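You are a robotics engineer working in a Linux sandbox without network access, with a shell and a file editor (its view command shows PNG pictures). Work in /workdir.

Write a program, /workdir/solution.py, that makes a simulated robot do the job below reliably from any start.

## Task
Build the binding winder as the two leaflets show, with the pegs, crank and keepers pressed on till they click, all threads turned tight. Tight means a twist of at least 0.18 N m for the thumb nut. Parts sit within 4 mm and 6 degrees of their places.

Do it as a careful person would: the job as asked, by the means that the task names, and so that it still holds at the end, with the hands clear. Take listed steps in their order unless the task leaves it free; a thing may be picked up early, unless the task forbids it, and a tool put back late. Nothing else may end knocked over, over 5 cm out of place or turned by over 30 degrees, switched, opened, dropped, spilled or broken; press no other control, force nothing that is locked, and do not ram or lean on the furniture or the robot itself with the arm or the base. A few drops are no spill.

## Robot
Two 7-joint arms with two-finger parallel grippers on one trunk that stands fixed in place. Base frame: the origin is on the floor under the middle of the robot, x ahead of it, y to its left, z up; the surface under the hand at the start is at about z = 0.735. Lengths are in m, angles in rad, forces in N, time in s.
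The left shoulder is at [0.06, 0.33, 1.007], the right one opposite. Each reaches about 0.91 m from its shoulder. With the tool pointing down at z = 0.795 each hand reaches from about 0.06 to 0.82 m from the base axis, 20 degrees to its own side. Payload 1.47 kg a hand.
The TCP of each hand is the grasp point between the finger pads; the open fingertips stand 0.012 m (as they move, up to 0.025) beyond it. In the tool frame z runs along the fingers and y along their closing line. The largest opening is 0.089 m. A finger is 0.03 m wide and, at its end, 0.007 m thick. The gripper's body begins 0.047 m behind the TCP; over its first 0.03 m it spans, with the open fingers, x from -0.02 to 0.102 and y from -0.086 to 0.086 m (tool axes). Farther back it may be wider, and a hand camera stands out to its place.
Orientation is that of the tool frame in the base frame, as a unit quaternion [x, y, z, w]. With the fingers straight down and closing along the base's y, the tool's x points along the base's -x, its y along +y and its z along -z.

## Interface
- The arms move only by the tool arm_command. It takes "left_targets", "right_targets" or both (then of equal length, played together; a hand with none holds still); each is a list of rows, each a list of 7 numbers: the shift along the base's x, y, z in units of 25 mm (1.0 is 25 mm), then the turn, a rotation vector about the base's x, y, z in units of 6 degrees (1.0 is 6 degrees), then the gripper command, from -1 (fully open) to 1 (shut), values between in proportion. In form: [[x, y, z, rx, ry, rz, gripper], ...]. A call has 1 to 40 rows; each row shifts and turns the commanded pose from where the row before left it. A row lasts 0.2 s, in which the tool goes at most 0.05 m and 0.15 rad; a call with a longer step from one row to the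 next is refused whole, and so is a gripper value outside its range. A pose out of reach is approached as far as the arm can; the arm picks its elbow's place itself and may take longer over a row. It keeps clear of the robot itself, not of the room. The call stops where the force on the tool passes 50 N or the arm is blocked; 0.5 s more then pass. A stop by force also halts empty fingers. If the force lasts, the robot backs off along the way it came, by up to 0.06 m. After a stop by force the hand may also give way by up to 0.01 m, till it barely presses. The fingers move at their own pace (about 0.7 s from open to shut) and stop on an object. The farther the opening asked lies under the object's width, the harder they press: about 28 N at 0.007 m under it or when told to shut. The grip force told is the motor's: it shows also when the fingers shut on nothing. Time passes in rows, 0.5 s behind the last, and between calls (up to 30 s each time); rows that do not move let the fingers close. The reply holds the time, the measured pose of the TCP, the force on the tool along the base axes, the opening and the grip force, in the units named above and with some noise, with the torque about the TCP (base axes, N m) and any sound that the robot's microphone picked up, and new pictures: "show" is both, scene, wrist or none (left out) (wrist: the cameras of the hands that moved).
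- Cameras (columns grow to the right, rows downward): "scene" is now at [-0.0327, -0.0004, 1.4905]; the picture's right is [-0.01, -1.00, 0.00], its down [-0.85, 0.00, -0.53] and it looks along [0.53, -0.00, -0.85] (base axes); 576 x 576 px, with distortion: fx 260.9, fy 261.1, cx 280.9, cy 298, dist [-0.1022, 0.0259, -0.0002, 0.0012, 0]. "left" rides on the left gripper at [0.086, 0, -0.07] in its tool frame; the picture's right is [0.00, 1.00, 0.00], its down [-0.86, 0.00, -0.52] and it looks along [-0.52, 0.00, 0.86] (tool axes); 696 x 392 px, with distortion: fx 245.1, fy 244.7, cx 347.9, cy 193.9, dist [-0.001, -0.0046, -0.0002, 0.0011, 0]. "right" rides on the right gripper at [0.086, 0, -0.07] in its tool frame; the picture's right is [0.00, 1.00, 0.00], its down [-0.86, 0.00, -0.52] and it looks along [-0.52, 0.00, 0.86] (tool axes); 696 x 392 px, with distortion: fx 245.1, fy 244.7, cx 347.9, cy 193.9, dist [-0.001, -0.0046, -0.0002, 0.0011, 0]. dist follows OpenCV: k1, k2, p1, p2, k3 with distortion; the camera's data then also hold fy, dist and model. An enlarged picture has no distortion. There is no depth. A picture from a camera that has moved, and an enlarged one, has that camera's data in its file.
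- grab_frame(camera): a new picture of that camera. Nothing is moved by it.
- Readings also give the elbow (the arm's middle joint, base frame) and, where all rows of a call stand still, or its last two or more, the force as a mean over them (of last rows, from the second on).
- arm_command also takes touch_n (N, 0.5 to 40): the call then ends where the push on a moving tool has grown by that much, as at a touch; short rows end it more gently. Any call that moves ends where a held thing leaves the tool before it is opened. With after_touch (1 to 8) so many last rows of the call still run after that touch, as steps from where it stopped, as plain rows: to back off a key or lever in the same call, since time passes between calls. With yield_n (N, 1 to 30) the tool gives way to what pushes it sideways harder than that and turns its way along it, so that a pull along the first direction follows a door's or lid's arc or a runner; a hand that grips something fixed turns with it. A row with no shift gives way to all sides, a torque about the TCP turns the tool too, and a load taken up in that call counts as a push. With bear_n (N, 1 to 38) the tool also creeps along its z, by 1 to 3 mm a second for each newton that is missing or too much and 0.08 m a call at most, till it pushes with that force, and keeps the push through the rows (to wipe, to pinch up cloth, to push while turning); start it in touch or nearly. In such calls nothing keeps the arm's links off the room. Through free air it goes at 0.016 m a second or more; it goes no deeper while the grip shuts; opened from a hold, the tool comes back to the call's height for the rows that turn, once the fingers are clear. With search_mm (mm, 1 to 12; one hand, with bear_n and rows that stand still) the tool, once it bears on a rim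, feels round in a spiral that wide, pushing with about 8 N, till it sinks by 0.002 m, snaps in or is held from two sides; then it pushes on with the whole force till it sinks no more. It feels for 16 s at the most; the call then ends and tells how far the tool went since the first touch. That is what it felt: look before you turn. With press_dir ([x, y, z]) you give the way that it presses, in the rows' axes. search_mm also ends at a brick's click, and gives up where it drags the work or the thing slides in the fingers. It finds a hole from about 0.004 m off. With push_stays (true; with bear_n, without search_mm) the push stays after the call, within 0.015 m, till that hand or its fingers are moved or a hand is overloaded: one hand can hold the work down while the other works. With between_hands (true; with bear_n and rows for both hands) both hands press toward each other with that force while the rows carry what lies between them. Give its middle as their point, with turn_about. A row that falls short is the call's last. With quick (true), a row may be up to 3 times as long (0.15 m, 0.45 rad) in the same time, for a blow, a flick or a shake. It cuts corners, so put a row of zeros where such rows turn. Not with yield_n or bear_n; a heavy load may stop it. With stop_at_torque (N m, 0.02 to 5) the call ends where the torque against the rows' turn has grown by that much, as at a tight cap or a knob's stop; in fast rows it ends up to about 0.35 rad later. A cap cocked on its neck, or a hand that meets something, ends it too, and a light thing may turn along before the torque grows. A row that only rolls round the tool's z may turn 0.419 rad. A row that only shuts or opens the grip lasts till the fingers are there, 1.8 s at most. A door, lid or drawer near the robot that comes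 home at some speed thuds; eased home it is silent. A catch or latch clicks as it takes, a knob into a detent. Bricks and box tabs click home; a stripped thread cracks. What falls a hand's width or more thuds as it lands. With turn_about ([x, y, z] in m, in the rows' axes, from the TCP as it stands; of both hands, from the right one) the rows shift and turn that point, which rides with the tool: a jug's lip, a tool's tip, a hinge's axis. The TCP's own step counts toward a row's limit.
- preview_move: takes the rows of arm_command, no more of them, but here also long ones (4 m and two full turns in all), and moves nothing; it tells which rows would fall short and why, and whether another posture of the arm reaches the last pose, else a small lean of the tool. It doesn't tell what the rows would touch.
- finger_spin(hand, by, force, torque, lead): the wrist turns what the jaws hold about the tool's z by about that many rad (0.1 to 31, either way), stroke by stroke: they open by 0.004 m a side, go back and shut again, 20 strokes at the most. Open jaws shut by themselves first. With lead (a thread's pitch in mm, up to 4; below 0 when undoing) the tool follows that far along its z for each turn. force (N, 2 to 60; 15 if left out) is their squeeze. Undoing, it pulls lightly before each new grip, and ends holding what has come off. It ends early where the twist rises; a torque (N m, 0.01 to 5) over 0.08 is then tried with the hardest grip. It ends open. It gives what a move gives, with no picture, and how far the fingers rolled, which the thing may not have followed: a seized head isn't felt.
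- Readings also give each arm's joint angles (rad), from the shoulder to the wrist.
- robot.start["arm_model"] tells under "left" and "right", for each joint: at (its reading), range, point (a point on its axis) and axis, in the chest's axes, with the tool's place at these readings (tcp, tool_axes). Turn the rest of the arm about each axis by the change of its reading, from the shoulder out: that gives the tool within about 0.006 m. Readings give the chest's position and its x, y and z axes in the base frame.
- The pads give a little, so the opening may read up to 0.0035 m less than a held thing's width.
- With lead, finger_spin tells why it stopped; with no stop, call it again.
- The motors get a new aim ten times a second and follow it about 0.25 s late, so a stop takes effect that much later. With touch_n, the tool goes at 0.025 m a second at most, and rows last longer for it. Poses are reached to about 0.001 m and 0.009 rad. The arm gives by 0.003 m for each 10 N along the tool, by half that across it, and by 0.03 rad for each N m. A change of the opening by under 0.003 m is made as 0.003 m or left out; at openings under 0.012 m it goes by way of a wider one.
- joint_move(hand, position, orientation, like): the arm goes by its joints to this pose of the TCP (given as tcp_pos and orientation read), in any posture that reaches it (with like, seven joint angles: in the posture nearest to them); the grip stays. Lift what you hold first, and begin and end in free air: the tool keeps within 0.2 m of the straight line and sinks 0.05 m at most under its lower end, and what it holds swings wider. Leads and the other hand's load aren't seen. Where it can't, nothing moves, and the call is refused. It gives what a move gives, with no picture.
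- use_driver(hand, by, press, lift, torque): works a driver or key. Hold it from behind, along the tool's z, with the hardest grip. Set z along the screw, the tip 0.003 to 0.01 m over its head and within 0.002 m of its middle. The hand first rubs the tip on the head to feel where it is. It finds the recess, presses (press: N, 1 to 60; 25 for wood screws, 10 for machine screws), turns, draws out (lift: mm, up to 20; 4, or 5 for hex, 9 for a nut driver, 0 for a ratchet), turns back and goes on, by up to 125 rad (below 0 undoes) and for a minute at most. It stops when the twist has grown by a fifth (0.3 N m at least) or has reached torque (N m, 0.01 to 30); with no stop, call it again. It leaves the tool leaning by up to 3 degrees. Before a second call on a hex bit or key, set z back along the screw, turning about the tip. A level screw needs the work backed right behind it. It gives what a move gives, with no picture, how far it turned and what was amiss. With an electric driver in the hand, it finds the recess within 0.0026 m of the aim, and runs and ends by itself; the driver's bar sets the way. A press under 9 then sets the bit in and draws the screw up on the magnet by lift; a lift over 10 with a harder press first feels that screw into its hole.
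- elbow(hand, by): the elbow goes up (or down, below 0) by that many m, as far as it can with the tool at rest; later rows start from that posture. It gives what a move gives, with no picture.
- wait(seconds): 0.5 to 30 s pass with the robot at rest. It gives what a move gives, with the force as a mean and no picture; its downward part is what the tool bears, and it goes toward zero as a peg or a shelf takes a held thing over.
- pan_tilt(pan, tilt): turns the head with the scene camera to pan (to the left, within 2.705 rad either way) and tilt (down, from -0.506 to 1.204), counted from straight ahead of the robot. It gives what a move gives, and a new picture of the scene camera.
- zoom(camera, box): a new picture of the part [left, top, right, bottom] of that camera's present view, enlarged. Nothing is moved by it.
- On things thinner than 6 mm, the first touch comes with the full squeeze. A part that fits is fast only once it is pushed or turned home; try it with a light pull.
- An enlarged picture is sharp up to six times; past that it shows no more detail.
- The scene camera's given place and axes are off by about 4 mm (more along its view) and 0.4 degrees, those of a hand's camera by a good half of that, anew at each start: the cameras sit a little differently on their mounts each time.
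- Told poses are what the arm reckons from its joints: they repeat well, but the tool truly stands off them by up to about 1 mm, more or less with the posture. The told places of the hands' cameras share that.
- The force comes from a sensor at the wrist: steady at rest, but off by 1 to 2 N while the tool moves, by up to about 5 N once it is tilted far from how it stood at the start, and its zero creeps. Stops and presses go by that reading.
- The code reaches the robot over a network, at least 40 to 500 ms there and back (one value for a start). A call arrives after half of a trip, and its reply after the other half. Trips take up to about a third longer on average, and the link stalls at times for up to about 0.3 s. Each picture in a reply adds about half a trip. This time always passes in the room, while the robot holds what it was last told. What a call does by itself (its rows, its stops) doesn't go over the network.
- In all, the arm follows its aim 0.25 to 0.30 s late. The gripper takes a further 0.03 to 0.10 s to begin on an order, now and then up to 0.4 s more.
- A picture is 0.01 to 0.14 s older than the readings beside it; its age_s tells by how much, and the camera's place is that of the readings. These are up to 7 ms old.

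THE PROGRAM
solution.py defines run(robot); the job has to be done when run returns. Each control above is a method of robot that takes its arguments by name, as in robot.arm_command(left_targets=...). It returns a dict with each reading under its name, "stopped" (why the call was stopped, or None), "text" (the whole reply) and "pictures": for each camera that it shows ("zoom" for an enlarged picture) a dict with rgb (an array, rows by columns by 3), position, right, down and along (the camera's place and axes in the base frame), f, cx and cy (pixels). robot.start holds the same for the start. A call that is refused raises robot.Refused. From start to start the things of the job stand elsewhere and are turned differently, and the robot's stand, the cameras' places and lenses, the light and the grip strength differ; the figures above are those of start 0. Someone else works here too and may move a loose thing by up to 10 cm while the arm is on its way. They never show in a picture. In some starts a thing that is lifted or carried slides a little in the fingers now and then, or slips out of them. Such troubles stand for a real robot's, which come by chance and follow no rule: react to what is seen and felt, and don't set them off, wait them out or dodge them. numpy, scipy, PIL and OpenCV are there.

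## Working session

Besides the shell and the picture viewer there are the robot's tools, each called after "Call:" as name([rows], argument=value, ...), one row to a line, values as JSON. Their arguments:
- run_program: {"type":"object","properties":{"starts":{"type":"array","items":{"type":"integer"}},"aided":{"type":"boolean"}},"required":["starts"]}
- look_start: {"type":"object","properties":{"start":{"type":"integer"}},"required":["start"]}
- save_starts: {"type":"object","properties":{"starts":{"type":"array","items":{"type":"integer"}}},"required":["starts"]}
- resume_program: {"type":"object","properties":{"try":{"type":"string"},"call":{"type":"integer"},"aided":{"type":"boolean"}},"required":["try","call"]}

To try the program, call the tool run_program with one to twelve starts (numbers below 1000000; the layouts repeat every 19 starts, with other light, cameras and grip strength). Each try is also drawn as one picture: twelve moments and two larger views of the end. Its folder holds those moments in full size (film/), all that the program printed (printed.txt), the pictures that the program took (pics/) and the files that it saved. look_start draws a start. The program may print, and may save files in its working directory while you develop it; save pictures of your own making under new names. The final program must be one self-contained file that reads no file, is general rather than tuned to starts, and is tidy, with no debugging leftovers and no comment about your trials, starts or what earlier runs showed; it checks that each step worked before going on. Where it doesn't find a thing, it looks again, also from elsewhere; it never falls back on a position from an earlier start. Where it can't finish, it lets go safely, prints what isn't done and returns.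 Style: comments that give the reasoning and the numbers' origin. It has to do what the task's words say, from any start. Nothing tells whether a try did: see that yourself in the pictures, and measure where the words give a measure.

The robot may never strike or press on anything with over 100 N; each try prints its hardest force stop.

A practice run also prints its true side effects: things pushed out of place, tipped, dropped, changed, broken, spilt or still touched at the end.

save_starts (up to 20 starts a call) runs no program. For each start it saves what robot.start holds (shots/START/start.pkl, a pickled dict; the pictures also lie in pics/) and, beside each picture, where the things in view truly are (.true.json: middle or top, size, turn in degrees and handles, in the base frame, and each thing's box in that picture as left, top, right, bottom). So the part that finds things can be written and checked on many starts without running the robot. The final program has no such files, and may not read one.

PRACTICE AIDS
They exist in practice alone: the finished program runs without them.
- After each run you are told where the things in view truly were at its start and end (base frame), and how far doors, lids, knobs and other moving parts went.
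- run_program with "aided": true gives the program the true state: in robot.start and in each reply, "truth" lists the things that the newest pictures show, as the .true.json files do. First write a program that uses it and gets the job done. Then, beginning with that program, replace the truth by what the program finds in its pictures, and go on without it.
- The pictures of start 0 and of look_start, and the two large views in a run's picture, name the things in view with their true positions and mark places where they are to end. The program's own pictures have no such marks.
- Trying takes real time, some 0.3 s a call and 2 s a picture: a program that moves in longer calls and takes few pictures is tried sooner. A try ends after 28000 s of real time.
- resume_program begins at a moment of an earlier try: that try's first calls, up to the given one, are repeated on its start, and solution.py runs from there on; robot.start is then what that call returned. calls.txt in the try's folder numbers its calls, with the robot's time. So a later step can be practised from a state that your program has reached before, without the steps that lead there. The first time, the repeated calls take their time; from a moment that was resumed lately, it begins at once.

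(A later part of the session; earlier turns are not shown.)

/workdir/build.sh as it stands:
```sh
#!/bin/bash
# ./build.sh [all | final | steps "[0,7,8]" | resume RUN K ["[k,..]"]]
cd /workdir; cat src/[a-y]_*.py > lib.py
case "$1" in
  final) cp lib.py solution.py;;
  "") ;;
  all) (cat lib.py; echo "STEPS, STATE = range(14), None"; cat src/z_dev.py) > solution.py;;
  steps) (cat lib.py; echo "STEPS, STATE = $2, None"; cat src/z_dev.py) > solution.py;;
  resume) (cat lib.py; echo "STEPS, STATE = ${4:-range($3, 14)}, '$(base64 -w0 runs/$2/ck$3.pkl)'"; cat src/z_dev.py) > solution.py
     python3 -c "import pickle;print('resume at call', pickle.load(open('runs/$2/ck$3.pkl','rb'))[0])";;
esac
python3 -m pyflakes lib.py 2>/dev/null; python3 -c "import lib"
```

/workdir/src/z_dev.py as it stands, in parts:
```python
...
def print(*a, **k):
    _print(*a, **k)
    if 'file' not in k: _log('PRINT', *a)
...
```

```bash
cd /workdir && cat src/a_head.py src/c_view.py src/e_find.py; sed -n 1,149p src/g_arm.py
```

```text
"""Build the binding winder: load the reel, then fit pegs, uprights, reel and keepers to the base.

Every part has a small solid model.  Parts are found by colour in the head camera and measured by
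laying the model's edges onto enlarged pictures of a hand camera.  Grips and arm postures are planned
against the same models.  A part that no hand can take straight to its place is set down on the way.

Lengths are in m and angles in rad; model dimensions are written in mm, as measured in pictures.
A pose is a 4 x 4 matrix.
"""
import contextlib
import functools
import itertools

import cv2
import numpy as np
from scipy.spatial import ConvexHull, cKDTree
from scipy.spatial.transform import Rotation

MM = 0.001
DEG = np.pi / 180
EX, EY, UP = np.eye(3)
HANDS = ("left", "right")
TABLE_Z = 0.735                 # given with the task
BOARD_Z = TABLE_Z + 9 * MM      # top of the grey project board


class Setback(Exception):
    """A step did not work; it is looked at afresh and tried again."""


class Refusal(Setback):
    """The robot would not carry out a call."""


class GiveUp(Exception):
    """The job cannot be finished."""


# ---------------------------------------------------------------------------------------------
# Poses
# ---------------------------------------------------------------------------------------------

def norm(v):
    return float(np.linalg.norm(v))


def unit(v):
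    return np.asarray(v, float) / max(norm(v), 1e-12)


def rot(vector):
    return cv2.Rodrigues(np.array(vector, float))[0]


def rotvec(R):
    return Rotation.from_matrix(R).as_rotvec()


def angle_between(a, b):
    return float(np.arccos(np.clip(unit(a) @ unit(b), -1, 1)))


def swing(a, b):
    """The least rotation that takes direction a to direction b."""
    axis = np.cross(a, b)
    if norm(axis) < 1e-9:
        axis = np.cross(a, EX if abs(unit(a)[0]) < 0.9 else EY)
    return rot(unit(axis) * angle_between(a, b))


def pose(R=None, p=(0, 0, 0)):
    T = np.eye(4)
    if R is not None:
        T[:3, :3] = R
    T[:3, 3] = p
    return T


def at_mm(x, y, z):
    return pose(p=np.array([x, y, z]) * MM)


def spin(angle):
    return pose(rot(UP * angle))


def inverse(T):
    return pose(T[:3, :3].T, -T[:3, :3].T @ T[:3, 3])


def carry(T, points):
    return np.asarray(points) @ T[:3, :3].T + T[:3, 3]


def shifted(T, shift):
    return pose(T[:3, :3], T[:3, 3] + shift)


def turned(T, R, about):
    """Pose T after the rotation R about a point."""
    return pose(R @ T[:3, :3], R @ (T[:3, 3] - about) + about)


def is_close(T, other, shift, turn):
    way = inverse(T) @ other
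    return norm(way[:3, 3]) < shift and norm(rotvec(way[:3, :3])) < turn


def yaw_of(T):
    return float(np.arctan2(T[1, 0], T[0, 0]))


def heading(angle):
    return np.array([np.cos(angle), np.sin(angle), 0.0])


def wrap(angle):
    return (angle + np.pi) % (2 * np.pi) - np.pi


def tool_pose(p, closing, along):
    """Tool pose from its closing line (y) and the direction of its fingers (z)."""
    z = unit(along)
    y = unit(closing - z * (closing @ z))
    return pose(np.c_[np.cross(y, z), y, z], p)


def tool_down(p, yaw):
    """Fingers straight down; at yaw 0 the camera is on the robot's side and looks ahead."""
    return tool_pose(p, heading(yaw + np.pi / 2), -UP)


# ---------------------------------------------------------------------------------------------
# Pictures
# ---------------------------------------------------------------------------------------------

class View:
    """An undistorted picture with its camera's pose (axes: right, down, along)."""

    def __init__(self, camera, rgb, told, f, centre):
        self.camera, self.rgb, self.told, self.f, self.centre = camera, rgb, told, f, np.array(centre, float)
        self.T = told               # the told pose once the mount's error is taken off
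        self.screens = []           # (solid, pose) of the robot's own pieces that may be in the way
        self.levels = []

    def in_frame(self, T):
        """The same view, with places counted in the frame T."""
        view = View(self.camera, self.rgb, inverse(T) @ self.T, self.f, self.centre)
        view.screens = [(solid, inverse(T) @ S) for solid, S in self.screens]
        return view

    def project(self, points):
        local = (np.asarray(points) - self.T[:3, 3]) @ self.T[:3, :3]
        return self.f * local[..., :2] / np.maximum(local[..., 2:], 1e-3) + self.centre

    def on_plane(self, pixels, z):
        """Where the rays of these pixels meet the level plane at height z."""
        xy = (np.asarray(pixels, float) - self.centre) / self.f
        rays = np.concatenate([xy, np.ones_like(xy[..., :1])], -1) @ self.T[:3, :3].T
        return self.T[:3, 3] + rays * (z - self.T[2, 3]) / np.minimum(rays[..., 2:], -1e-3)

    def pixel_size(self, point):
        return max((point - self.T[:3, 3]) @ self.T[:3, 2], 0.02) / self.f

    def contains(self, pixels, margin=0):
        h, w = self.rgb.shape[:2]
        return ((pixels >= margin) & (pixels <= np.array([w, h]) - 1 - margin)).all(-1)

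    def flatten(self, image, origin, across, down, size):
        """A plane as seen face on: its pixel (0, 0) lies at origin, and across and down are one pixel's steps."""
        lens = np.array([[self.f, 0, self.centre[0]], [0, self.f, self.centre[1]], [0, 0, 1]])
        warp = lens @ self.T[:3, :3].T @ np.c_[across, down, origin - self.T[:3, 3]]
        return cv2.warpPerspective(image, warp, size, flags=cv2.INTER_LINEAR | cv2.WARP_INVERSE_MAP,
                                   borderMode=cv2.BORDER_REPLICATE)

    def outline(self, corners):
        """The polygon that a convex piece covers, in sixteenths of a pixel."""
        local = (corners - self.T[:3, 3]) @ self.T[:3, :3]
        near = 0.01
        ahead, behind = local[local[:, 2] >= near], local[local[:, 2] < near]
        if not len(ahead):
            return np.full((1, 1, 2), -1600, np.int32)
        cuts = [ahead + (b - ahead) * (near - ahead[:, 2:]) / (b[2] - ahead[:, 2:]) for b in behind]
        local = np.vstack([ahead, *cuts])
        return cv2.convexHull(np.round((self.f * local[:, :2] / local[:, 2:] + self.centre) * 16).astype(np.int32))

    def cover(self, pieces):
        """Mask of the pixels that convex pieces cover, each given by its corners."""
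        mask = np.zeros(self.rgb.shape[:2], np.uint8)
        for corners in pieces:
            cv2.fillConvexPoly(mask, self.outline(corners), 1, shift=4)
        return mask > 0

    def level(self, k):
        """The picture halved k times, as logarithms so that an edge in shadow counts like a lit one."""
        if not self.levels:
            self.levels.append(np.log(cv2.GaussianBlur(self.rgb.astype(np.float32), (0, 0), 0.7) + 20))
        while len(self.levels) <= k:
            self.levels.append(cv2.pyrDown(self.levels[-1]))
        return self.levels[k]


def camera_pose(picture):
    axes = np.c_[picture["right"], picture["down"], picture["along"]]
    return pose(Rotation.from_matrix(axes).as_matrix(), picture["position"])


def stitch(tiles):
    """One large view from enlarged pictures that were taken from the same place."""
    f = min(t.f for t in tiles)
    low = np.min([-t.centre / t.f for t in tiles], 0)
    high = np.max([(np.array(t.rgb.shape[1::-1]) - t.centre) / t.f for t in tiles], 0)
    size, centre = tuple(((high - low) * f).astype(int)), -low * f
    total, weight = np.zeros(size[::-1] + (3,), np.float32), np.zeros(size[::-1], np.float32)
    for tile in tiles:
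        warp = np.c_[np.eye(2) * f / tile.f, centre - tile.centre * f / tile.f]
        h, w = tile.rgb.shape[:2]
        # Fading each tile out at its border leaves no seam that could pass for an edge.
        fade = np.outer(np.minimum(np.arange(h), np.arange(h)[::-1]) + 0.01,
                        np.minimum(np.arange(w), np.arange(w)[::-1]) + 0.01).astype(np.float32)
        fade = cv2.warpAffine(fade, warp, size)
        total += cv2.warpAffine(tile.rgb, warp, size, borderMode=cv2.BORDER_REPLICATE) * fade[..., None]
        weight += fade
    rgb = np.where(weight[..., None] > 0, total / np.maximum(weight, 1e-6)[..., None] + 0.5, 128)
    return View(tiles[0].camera, rgb.astype(np.uint8), tiles[0].told, f, centre)


# ---------------------------------------------------------------------------------------------
# Finding the board and the leaflets
# ---------------------------------------------------------------------------------------------

LEAFLET_LEAN = 30 * DEG
# Width, height and the heavily inked patches (left, right, bottom, top; mm from the middle of the foot).
LEAFLETS = [(420, 304, [(-196, 30, 281, 299), (-190, -107, 178, 208), (-90, 40, 25, 55), (-60, 28, 55, 120),
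                        (62, 180, 13, 118), (52, 180, 126, 140), (28, 78, 195, 232)]),
            (360, 274, [(-175, 92, 249, 267), (-160, -104, 144, 160), (-64, -34, 190, 212), (-53, 12, 28, 76),
                        (66, 146, 20, 100), (42, 158, 112, 124)])]


def find_board(view):
    """The board's pose: it is the dark rectangle with light table all round it."""
    step, rim = 4 * MM, 3
    pattern = np.pad(np.zeros((85, 190), np.float32), rim, constant_values=1)
    pattern[2 * rim:-2 * rim, 2 * rim:-2 * rim] = np.nan
    pattern = (pattern == 1) / np.sum(pattern == 1) - (pattern == 0) / np.sum(pattern == 0)
    brightness, found = view.level(0).mean(2), []
    for yaw in np.arange(-120, -59, 1.5) * DEG:
        across, down = heading(yaw) * step, heading(yaw - np.pi / 2) * step
        origin = np.array([0.48, 0.08, BOARD_Z]) - 180 * across - 110 * down
        flat = view.flatten(brightness, origin, across, down, (360, 220))
        _, merit, _, (u, v) = cv2.minMaxLoc(cv2.matchTemplate(flat, pattern.astype(np.float32), cv2.TM_CCORR))
        middle = origin + (u + rim + 94.5) * across + (v + rim + 42) * down
        found.append((merit, pose(rot(UP * yaw), middle - 9 * MM * UP)))
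    merit, T = max(found, key=lambda f: f[0])
    T, share = fit([view], SHAPES["board"], T, near_pose(SHAPES["board"], T, 0.01, (0.01, 0.01, 0.05)), 6 * MM)
    if merit < 0.15 or share < 0.35:
        raise Setback("the project board is not in view")
    return pose(rot(UP * yaw_of(T)), [T[0, 3], T[1, 3], TABLE_Z])


def find_leaflet(view, board, width, height, patches):
    """A leaflet as a solid wedge with its pose, found by where it carries ink; None if it is not seen."""
    step = 5
    pattern = np.zeros((height // step, width // step), np.float32)
    for left, right, bottom, top in patches:
        pattern[(height - top) // step:(height - bottom) // step,
                (left + width // 2) // step:(right + width // 2) // step] = 1
    ink = cv2.GaussianBlur(-view.level(0).min(2), (0, 0), 3)

    def match(yaw, depth):
        across, back = heading(yaw), heading(yaw + np.pi / 2)
        down = -UP * np.cos(LEAFLET_LEAN) - back * np.sin(LEAFLET_LEAN)
        foot = board[:3, 3] + back * depth - across * 0.6
        flat = view.flatten(ink, foot - down * height * MM, across * step * MM, down * step * MM, (280, len(pattern)))
        _, merit, _, (u, _) = cv2.minMaxLoc(cv2.matchTemplate(flat, pattern, cv2.TM_CCOEFF_NORMED))
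        return merit, yaw, depth, foot + across * (u * step + width / 2) * MM

    best = max((match(yaw_of(board) + a * DEG, d) for a in range(-28, 29, 4) for d in np.arange(0.05, 0.5, 0.012)),
               key=lambda m: m[0])
    for turn, shift in ((2 * DEG, 6 * MM), (1 * DEG, 3 * MM)):
        best = max((match(best[1] + a * turn, best[2] + d * shift) for a in range(-2, 3) for d in range(-4, 5)),
                   key=lambda m: m[0])
    if best[0] < 0.5:
        return None
    profile = [(0, 0), (height * np.sin(LEAFLET_LEAN), height * np.cos(LEAFLET_LEAN)), (195, 0)]
    return Solid([(x, y, z) for x in (-width / 2, width / 2) for y, z in profile]), pose(rot(UP * best[1]), best[3])


# ---------------------------------------------------------------------------------------------
# The arms.  Lengths and limits are those of robot.start["arm_model"], with all joints at zero.
# ---------------------------------------------------------------------------------------------

SHOULDER = {"left": np.array([0.06, 0.33, 1.007]), "right": np.array([0.06, -0.33, 1.007])}
SIDE = {"left": 1, "right": -1}
OTHER = {"left": "right", "right": "left"}
JOINT_SIGN = {"left": np.array([-1.0, 1, -1, 1, -1, 1, -1]), "right": np.ones(7)}
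JOINT_LOW = np.array([-3.054, -2.024, -3.054, -0.052, -3.054, -1.658, -3.054])
JOINT_HIGH = np.array([3.054, 2.059, 3.054, 3.159, 3.054, 3.106, 3.054])
UPPER_ARM, FOREARM, WRIST = np.array([0.0525, 0, 0.293]), np.array([-0.0775, 0, 0.3425]), np.array([-0.076, 0, 0.2468])
JOINT_STIFFNESS = np.array([1500, 1500, 1000, 1000, 1000, 800, 800])    # N m/rad, from the tool's drift under a push
STRETCHED = 0.3998              # the elbow's angle when upper arm and forearm are in line
FLANGE_TO_TOOL = np.diag([-1.0, -1, 1])
# Balls that enclose upper arm, elbow, forearm and wrist; arm_balls gives their middles.
BALL_RADII = np.array([0.075, 0.075, 0.075, 0.09, 0.065, 0.055, 0.06, 0.065, 0.05, 0.045])
# Balls (middle, radius) that enclose the trunk with the head, and the column under each shoulder.
TRUNK = np.array([(-0.03, 0, 1.0, 0.16), (-0.03, 0, 1.25, 0.13), (-0.05, 0, 1.47, 0.11)])
COLUMNS = np.array([(*SHOULDER[hand] - UP * depth, 0.085) for hand in HANDS for depth in (0, 0.07, 0.14, 0.21)])
CAMERA_MOUNT = pose(np.c_[EY, unit([-0.8566, 0, -0.516]), unit([-0.516, 0, 0.8566])], (0.0856, 0, -0.07))


def about(axis, angles):
    """Rotations about y (axis 1) or z (axis 2), for an array of angles."""
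    i, j = (axis + 1) % 3, (axis + 2) % 3
    R = np.zeros(np.shape(angles) + (3, 3))
    R[..., axis, axis] = 1
    R[..., i, i] = R[..., j, j] = np.cos(angles)
    R[..., j, i] = np.sin(angles)
    R[..., i, j] = -R[..., j, i]
    return R


def links(hand, q):
    """Each link's rotation, and the places of elbow, wrist and TCP.  q may hold many postures."""
    q = np.asarray(q) * JOINT_SIGN[hand]
    R = list(itertools.accumulate((about(2 - k % 2, q[..., k]) for k in range(7)), np.matmul))
    elbow = SHOULDER[hand] + R[2] @ UPPER_ARM
    wrist = elbow + R[3] @ FOREARM
    return R, elbow, wrist, wrist + R[5] @ WRIST


def tool_at(hand, q):
    R, _, _, tcp = links(hand, q)
    return pose(R[6] @ FLANGE_TO_TOOL, tcp)


def arm_balls(hand, q):
    R, elbow, wrist, tcp = links(hand, q)
    # The housings of elbow and wrist stand out to the arm's outer side.
    at_elbow, at_wrist = (SIDE[hand] * 0.02 * R[k][..., 1] for k in (3, 4))
    upper = [SHOULDER[hand] + (elbow - SHOULDER[hand]) * share for share in (0, 0.33, 0.66)] + [elbow + at_elbow]
    lower = [wrist - R[3][..., 2] * back + out for back, out in ((0.26, at_elbow), (0.17, 0), (0.085, at_wrist), (0, at_wrist))]
    return np.stack(upper + lower + [tcp - R[5][..., 2] * back for back in (0.25, 0.195)], -2)


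def postures(hand, T):
    """Postures that reach a tool pose.  With the last joint given, the others follow in closed form."""
    q7 = np.linspace(-2.95, 2.95, 149)
    R6 = T[:3, :3] @ FLANGE_TO_TOOL @ about(2, -q7)
    to_wrist = T[:3, 3] - R6 @ WRIST - SHOULDER[hand]
    a, b = norm(UPPER_ARM), norm(FOREARM)
    bend = ((to_wrist ** 2).sum(1) - a * a - b * b) / (2 * a * b)
    q4 = STRETCHED + np.arccos(np.clip(bend, -1, 1))
    in_forearm = about(1, -q4) @ UPPER_ARM + FOREARM
    in_wrist = np.einsum("nji,nj->ni", R6, to_wrist)
    ratio = in_forearm[:, 2] / np.maximum(np.hypot(in_wrist[:, 0], in_wrist[:, 2]), 1e-9)
    good = (np.abs(bend) < 0.97) & (np.abs(ratio) < 1)
    q7, R6, to_wrist, q4, in_forearm, in_wrist, ratio = (
        x[good] for x in (q7, R6, to_wrist, q4, in_forearm, in_wrist, ratio))
    found = []
    for wrist_side in (1, -1):
        q6 = np.arctan2(-in_wrist[:, 0], in_wrist[:, 2]) + wrist_side * np.arccos(ratio)
        R5 = R6 @ about(1, -q6)
        v = np.einsum("nji,nj->ni", R5, to_wrist)
        q5 = np.arctan2(0, in_forearm[:, 0]) - np.arctan2(v[:, 1], v[:, 0])
        R3 = R5 @ about(2, -q5) @ about(1, -q4)
        for s in (1, -1):
            found.append(np.c_[np.arctan2(s * R3[:, 1, 2], s * R3[:, 0, 2]), s * np.arccos(np.clip(R3[:, 2, 2], -1, 1)),
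                               np.arctan2(s * R3[:, 2, 1], -s * R3[:, 2, 0]), q4, q5, q6, q7])
    Q = wrap(np.vstack(found)) * JOINT_SIGN[hand]
    return Q[((Q > JOINT_LOW + 0.1) & (Q < JOINT_HIGH - 0.1)).all(1)]


def strain(hand, Q):
    """How awkward postures are: best with the elbow up, untwisted, and away from limits and a stretched arm.

    To bend the wrist backward the arm has to pass where two of its axes are in line, which joint_move often refuses.
    """
    room = np.minimum(Q - JOINT_LOW, JOINT_HIGH - Q)
    return (4 * (1.3 - links(hand, Q)[1][..., 2]) + 0.15 * Q[..., 2] ** 2 + 0.06 * Q[..., 4] ** 2 + 0.05 * Q[..., 0] ** 2
            + 4 * (np.maximum(0, 0.45 - room) ** 2).sum(-1) + 3 * np.maximum(0, STRETCHED + 0.7 - Q[..., 3]) ** 2
            + 1.5 * (Q[..., 5] < 0.3))


def parking(hand, y, yaw, elbow_out):
    """The easiest posture with the hand high up at the robot's side, and the elbow no farther out than given."""
    Q = postures(hand, tool_down((0.33, y, 1.18), yaw))
    Q = Q[SIDE[hand] * links(hand, Q)[1][:, 1] < elbow_out]
    return Q[strain(hand, Q).argmin()]


# Parked here, an arm is out of the other's way and of the head camera's view of the table, and off the wall on the right.
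PARKED = {"left": parking("left", 0.38, -35 * DEG, 0.4), "right": parking("right", -0.31, 35 * DEG, 0.295)}


def jacobian(hand, q):
    """The tool's shift and turn for each joint's turn."""
    R, elbow, wrist, tcp = links(hand, q)
    axes = np.array([R[k][:, 2 - k % 2] for k in range(7)]) * JOINT_SIGN[hand][:, None]
    levers = tcp - np.array([SHOULDER[hand]] * 3 + [elbow, wrist, wrist, tcp])
    return np.hstack([np.cross(axes, levers), axes]).T


def give(hand, q, force):
    """The shift and turn by which the arm yields to a force: in its joints, and as the task says in its tool."""
    J, R = jacobian(hand, q), tool_at(hand, q)[:3, :3]
    in_tool = R @ (np.array([0.15, 0.15, 0.3]) * MM * (force @ R))
    return J / JOINT_STIFFNESS @ J[:3].T @ force + np.r_[in_tool, 0, 0, 0]


def follow(hand, q, T):
    """The posture near q that reaches a nearby tool pose; None if that runs into a limit."""
    for _ in range(12):
        R, _, _, tcp = links(hand, q)
        miss = np.r_[T[:3, 3] - tcp, 0.3 * cv2.Rodrigues(T[:3, :3] @ FLANGE_TO_TOOL @ R[6].T)[0].ravel()]
        if norm(miss) < 0.5 * MM:
            inside = (q > JOINT_LOW + 0.08).all() and (q < JOINT_HIGH - 0.08).all()
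            return q if inside and q[3] > STRETCHED + 0.22 else None
        J = jacobian(hand, q) * np.repeat([1, 0.3], 3)[:, None]
        step = J.T @ np.linalg.solve(J @ J.T + 1e-4 * np.eye(6), miss)
        q = q + step * min(1, 0.4 / norm(step))
    return None


# ---------------------------------------------------------------------------------------------
# The grippers
# ---------------------------------------------------------------------------------------------

FULL_OPENING = 0.0888


def fingertip(width):
    """How far the fingertips stand beyond the TCP: they swing forward on 55 mm links as they close."""
    return 0.012 + np.sqrt(0.055 ** 2 - (0.035465 - (FULL_OPENING - width) / 2) ** 2) - 0.042039
```

```bash
cd /workdir && ./build.sh; python - <<'E'
import ast,re,collections
s=open('lib.py').read();t=ast.parse(s)
names=set()
for n in ast.walk(t):
    if isinstance(n,(ast.FunctionDef,ast.ClassDef)): names.add(n.name)
    if isinstance(n,ast.Attribute) and isinstance(n.ctx,ast.Store): names.add(n.attr)
for n in t.body:
    if isinstance(n,ast.Assign):
        for x in ast.walk(n):
            if isinstance(x,ast.Name) and isinstance(x.ctx,ast.Store): names.add(x.id)
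w=collections.Counter(re.findall(r'\w+',s))
print('once:',sorted(n for n in names if w[n]<2))
L=s.splitlines();print(len(L),'lines; >120:',sum(len(l)>120 for l in L),'>130:',sum(len(l)>130 for l in L), max(map(len,L)))
for i,l in enumerate(L):
    if len(l)>130: print(i+1,len(l),l.strip()[:60])
E
which black autopep8 yapf pyflakes flake8 ruff
```

```text
once: []
2778 lines; >120: 49 >130: 5 144
311 132 CRANK_ARM = {kind: np.linspace((14, 0, z + 6.5), (43, 0, z +
1378 132 q = np.clip(q + (PARKED[hand] - q) * chance.random() ** 2 + 
1541 140 return np.where((tilt < 97 * DEG) & (stretch < 0.71) & (self
2134 132 for stance in [self.room(hand, care=care, parked=True).stanc
2324 144 poses = [(1 - 4 * (out + 0.025) - 5 * (aside - 0.035), shiftwhich: no black in (/usr/local/sbin:/usr/local/bin:/usr/sbin:/usr/bin:/sbin:/bin)
which: no autopep8 in (/usr/local/sbin:/usr/local/bin:/usr/sbin:/usr/bin:/sbin:/bin)
which: no yapf in (/usr/local/sbin:/usr/local/bin:/usr/sbin:/usr/bin:/sbin:/bin)
which: no pyflakes in (/usr/local/sbin:/usr/local/bin:/usr/sbin:/usr/bin:/sbin:/bin)
which: no flake8 in (/usr/local/sbin:/usr/local/bin:/usr/sbin:/usr/bin:/sbin:/bin)
which: no ruff in (/usr/local/sbin:/usr/local/bin:/usr/sbin:/usr/bin:/sbin:/bin)
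```

```bash
cd /workdir && cp lib.py lib_before.py && grep -n '.\{121,\}' src/[a-y]_*.py | cut -d/ -f2-
```

```text
b_shapes.py:181:CRANK_ARM = {kind: np.linspace((14, 0, z + 6.5), (43, 0, z + 6.5), 12) * MM for kind, z in (("crank", 0), ("reel", SEATS["crank"]))}
d_edges.py:45:    """How far each edge point lies from the picture's edge (m), how that changes with pose and girth, and its weight."""
d_edges.py:147:        places, weights = visible_edges(view, SHAPES[kind], P, others)[0], edge_terms(view, SHAPES[kind], P, 0.8 * MM, others)[2]
f_world.py:11:    """A part.  Its pose is kept relative to its carrier, if it has one: a hand, or the part on which it has its seat."""
f_world.py:183:        self.maps = {name: np.where(mask, 1, np.where(coloured | (dark == 1), -0.3, -1)) for name, mask in masks.items()}
f_world.py:286:            guesses += [expected @ pose(p=axis * step * MM) for step in (-18, -9, 9, 18) for axis in (EX, EY) if kind in FLATS]
f_world.py:289:            candidates += [(kind, *f) for f in world.fit_resting([view], kind, guess, 3 * MM + 0.05 * shape.radius, others)]
g_arm.py:55:    lower = [wrist - R[3][..., 2] * back + out for back, out in ((0.26, at_elbow), (0.17, 0), (0.085, at_wrist), (0, at_wrist))]
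g_arm.py:93:    return (4 * (1.3 - links(hand, Q)[1][..., 2]) + 0.15 * Q[..., 2] ** 2 + 0.06 * Q[..., 4] ** 2 + 0.05 * Q[..., 0] ** 2
g_arm.py:105:# Parked here, an arm is out of the other's way and of the head camera's view of the table, and off the wall on the right.
g_arm.py:180:    Solid([(x, y, z) for y in (-14, 14) for x, z in ((75, -78), (96, -66), (110, -87), (88, -101), (30, -132), (30, -115))])]
g_arm.py:219:# The table ends this far from the board's middle.  Behind its ends are a wall (right) and another table's things (left).
g_arm.py:248:        """Distances to the leaflets (with up to 8 mm for how well they are known), the wall and the next table's things."""
g_arm.py:251:        return np.min(gaps + [solid.gap(carry(back, points)) - (12 * self.care - 4) * MM for solid, back in self.leaflets], 0)
g_arm.py:282:        to_robot = np.linalg.norm(balls[..., None, :] - self.balls[:, :3], axis=-1) - self.balls[:, 3] - BALL_RADII[:, None]
g_arm.py:288:        gap = np.minimum(gap, np.linalg.norm(hand_end[..., None, :] - balls[..., None, :4, :], axis=-1).min((-1, -2)) - 0.135)
g_arm.py:301:        """The best posture for the first tool pose from which the arm can rise and can follow the others, and its cost."""
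g_arm.py:324:        """Of (cost, tool pose) pairs, the best that the empty hand gets to along its fingers: (cost, pose, first posture)."""
g_arm.py:390:            q = np.clip(q + (PARKED[hand] - q) * chance.random() ** 2 + chance.normal(0, 0.3, 7), JOINT_LOW + 0.2, JOINT_HIGH - 0.2)
h_grips.py:152:        return np.where((tilt < 97 * DEG) & (stretch < 0.71) & (self.grips.lowest(self.poses) > floor + self.room.care * MM), costs, np.inf)
h_grips.py:190:    """The cheapest grip that serves at both sites, as (cost, reach to take, reach to leave); None if none is under the limit."""
h_grips.py:240:    """Poses in which a held part touches the board, tilted as it is or with the fingers down.  It may tip over from them."""
i_rig.py:51:        """Go straight to a pose, by so much a row, and stand for some rows.  Returns why it stopped short, if it did."""
i_rig.py:133:            # The robot may refuse a leg for reasons of its own; then others are tried, from a little higher up at times.
i_rig.py:167:        self.clicks += any("snap" in line or "click" in line for line in reply["text"].splitlines() if line.startswith("heard"))
i_rig.py:183:        pixels = np.clip(xy * (1 + k1 * r2 + k2 * r2 ** 2) * lens["f"] + (lens["cx"], lens["cy"]), 0, self.frame(camera))
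j_eyes.py:8:GOOD_SHARE = {kind: 0.38 if any(solid.colour == "teal" for solid in shape.solids) else 0.5 for kind, shape in SHAPES.items()}
j_eyes.py:35:            if find_route(self.room(hand, parked=True), hand.name, hand.q, PARKED[hand.name], hand.hull(), self.rig.chance):
j_eyes.py:42:        return Room(self.world, [hand.load, *left_out], (other.name, PARKED[other.name] if parked else other.q, other.width),
j_eyes.py:120:        pairs = [(flat, seen.T) for flat, seen in zip(measured, self.furnish(view)) if norm(flat.middle - seen.middle) < 0.025]
j_eyes.py:125:            things.append((SHAPES["board"], board, near_pose(SHAPES["board"], board, (0.01, 0.01, MM), (0.002, 0.002, 0.02))))
j_eyes.py:184:        fits = [fit(views, shape, flat.T, near_pose(shape, unmoved, (MM, MM, 0.25 * MM), (0.005, 0.005, 0.01)), 2 * MM, others)]
j_eyes.py:205:        play = 0.5 * MM + rise * np.abs(seat.axis @ upright[:3, :3]) + OTHER_LEAN * norm(seat.T[:3, 3] - foot) * (EX + EY)
j_eyes.py:244:        tilts = [(0, np.eye(3))] + [(cost, rot(heading(way * DEG) * lean)) for cost, lean in leans for way in range(0, 360, 45)]
j_eyes.py:250:                       for stance in [self.room(hand, care=care, parked=True).stance(name, candidates, width, stand_off)] if stance]
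j_eyes.py:277:        fits = [fit(views, shape, held, near_pose(shape, held, (MM, 0.5 * MM, MM), (0.015, 0.04, 0.015), pivot=pivot), 2 * MM)]
k_hands.py:28:        """The best next transfer of any of these things, as (thing, reach to take, reach to leave); None if there is none."""
k_hands.py:54:            return np.r_[thing.middle[:2], skin[np.linalg.norm((skin - thing.middle)[:, :2], axis=1) < 16 * MM, 2].max()]
k_hands.py:65:            hand.command([hand.row()] * 2 + [hand.row(heading(way * DEG) * DRAG / 12)] * 12, bear_n=4, press_dir=[0, 0, -1])
k_hands.py:125:            reach = reach or min(filter(None, (self.reach_for(hand, T) for T in places)), key=lambda r: r.cost, default=None)
k_hands.py:141:        """A tool pose over the seat and to one side of it, from which the camera sees it past the gripper and the part."""
k_hands.py:156:        poses = [(1 - 4 * (out + 0.025) - 5 * (aside - 0.035), shifted(hover, 0.02 * UP + out * outward + side * aside * np.cross(UP, outward)))
k_hands.py:174:        """Go down to home, slowly where the part enters and where it comes to rest.  Returns what is left of the way."""
k_hands.py:189:        """Lower the part onto its seat, feeling for the way in if it stops on the rim.  Returns what is left of the way."""
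k_hands.py:297:        """Get clear and look at everything anew.  The next attempt comes from another side, if that is not much worse."""
l_job.py:47:        """The brake is lifted first, or it would tip the axle.  The barely open fingers keep the nut in their middle."""
l_job.py:65:        """Turn in small steps until the twist is enough.  The axle slips under the brake at 0.023 N m for each newton."""
l_job.py:94:        # The brake is the edge of the shut fingertips, laid on the lower disc's rim between the roll and the upper disc.
l_job.py:100:            brakes.append((slope / 60, tool_pose(edge + 6.8 * MM * across - fingertip(0) * along, across * flip, along)))
```

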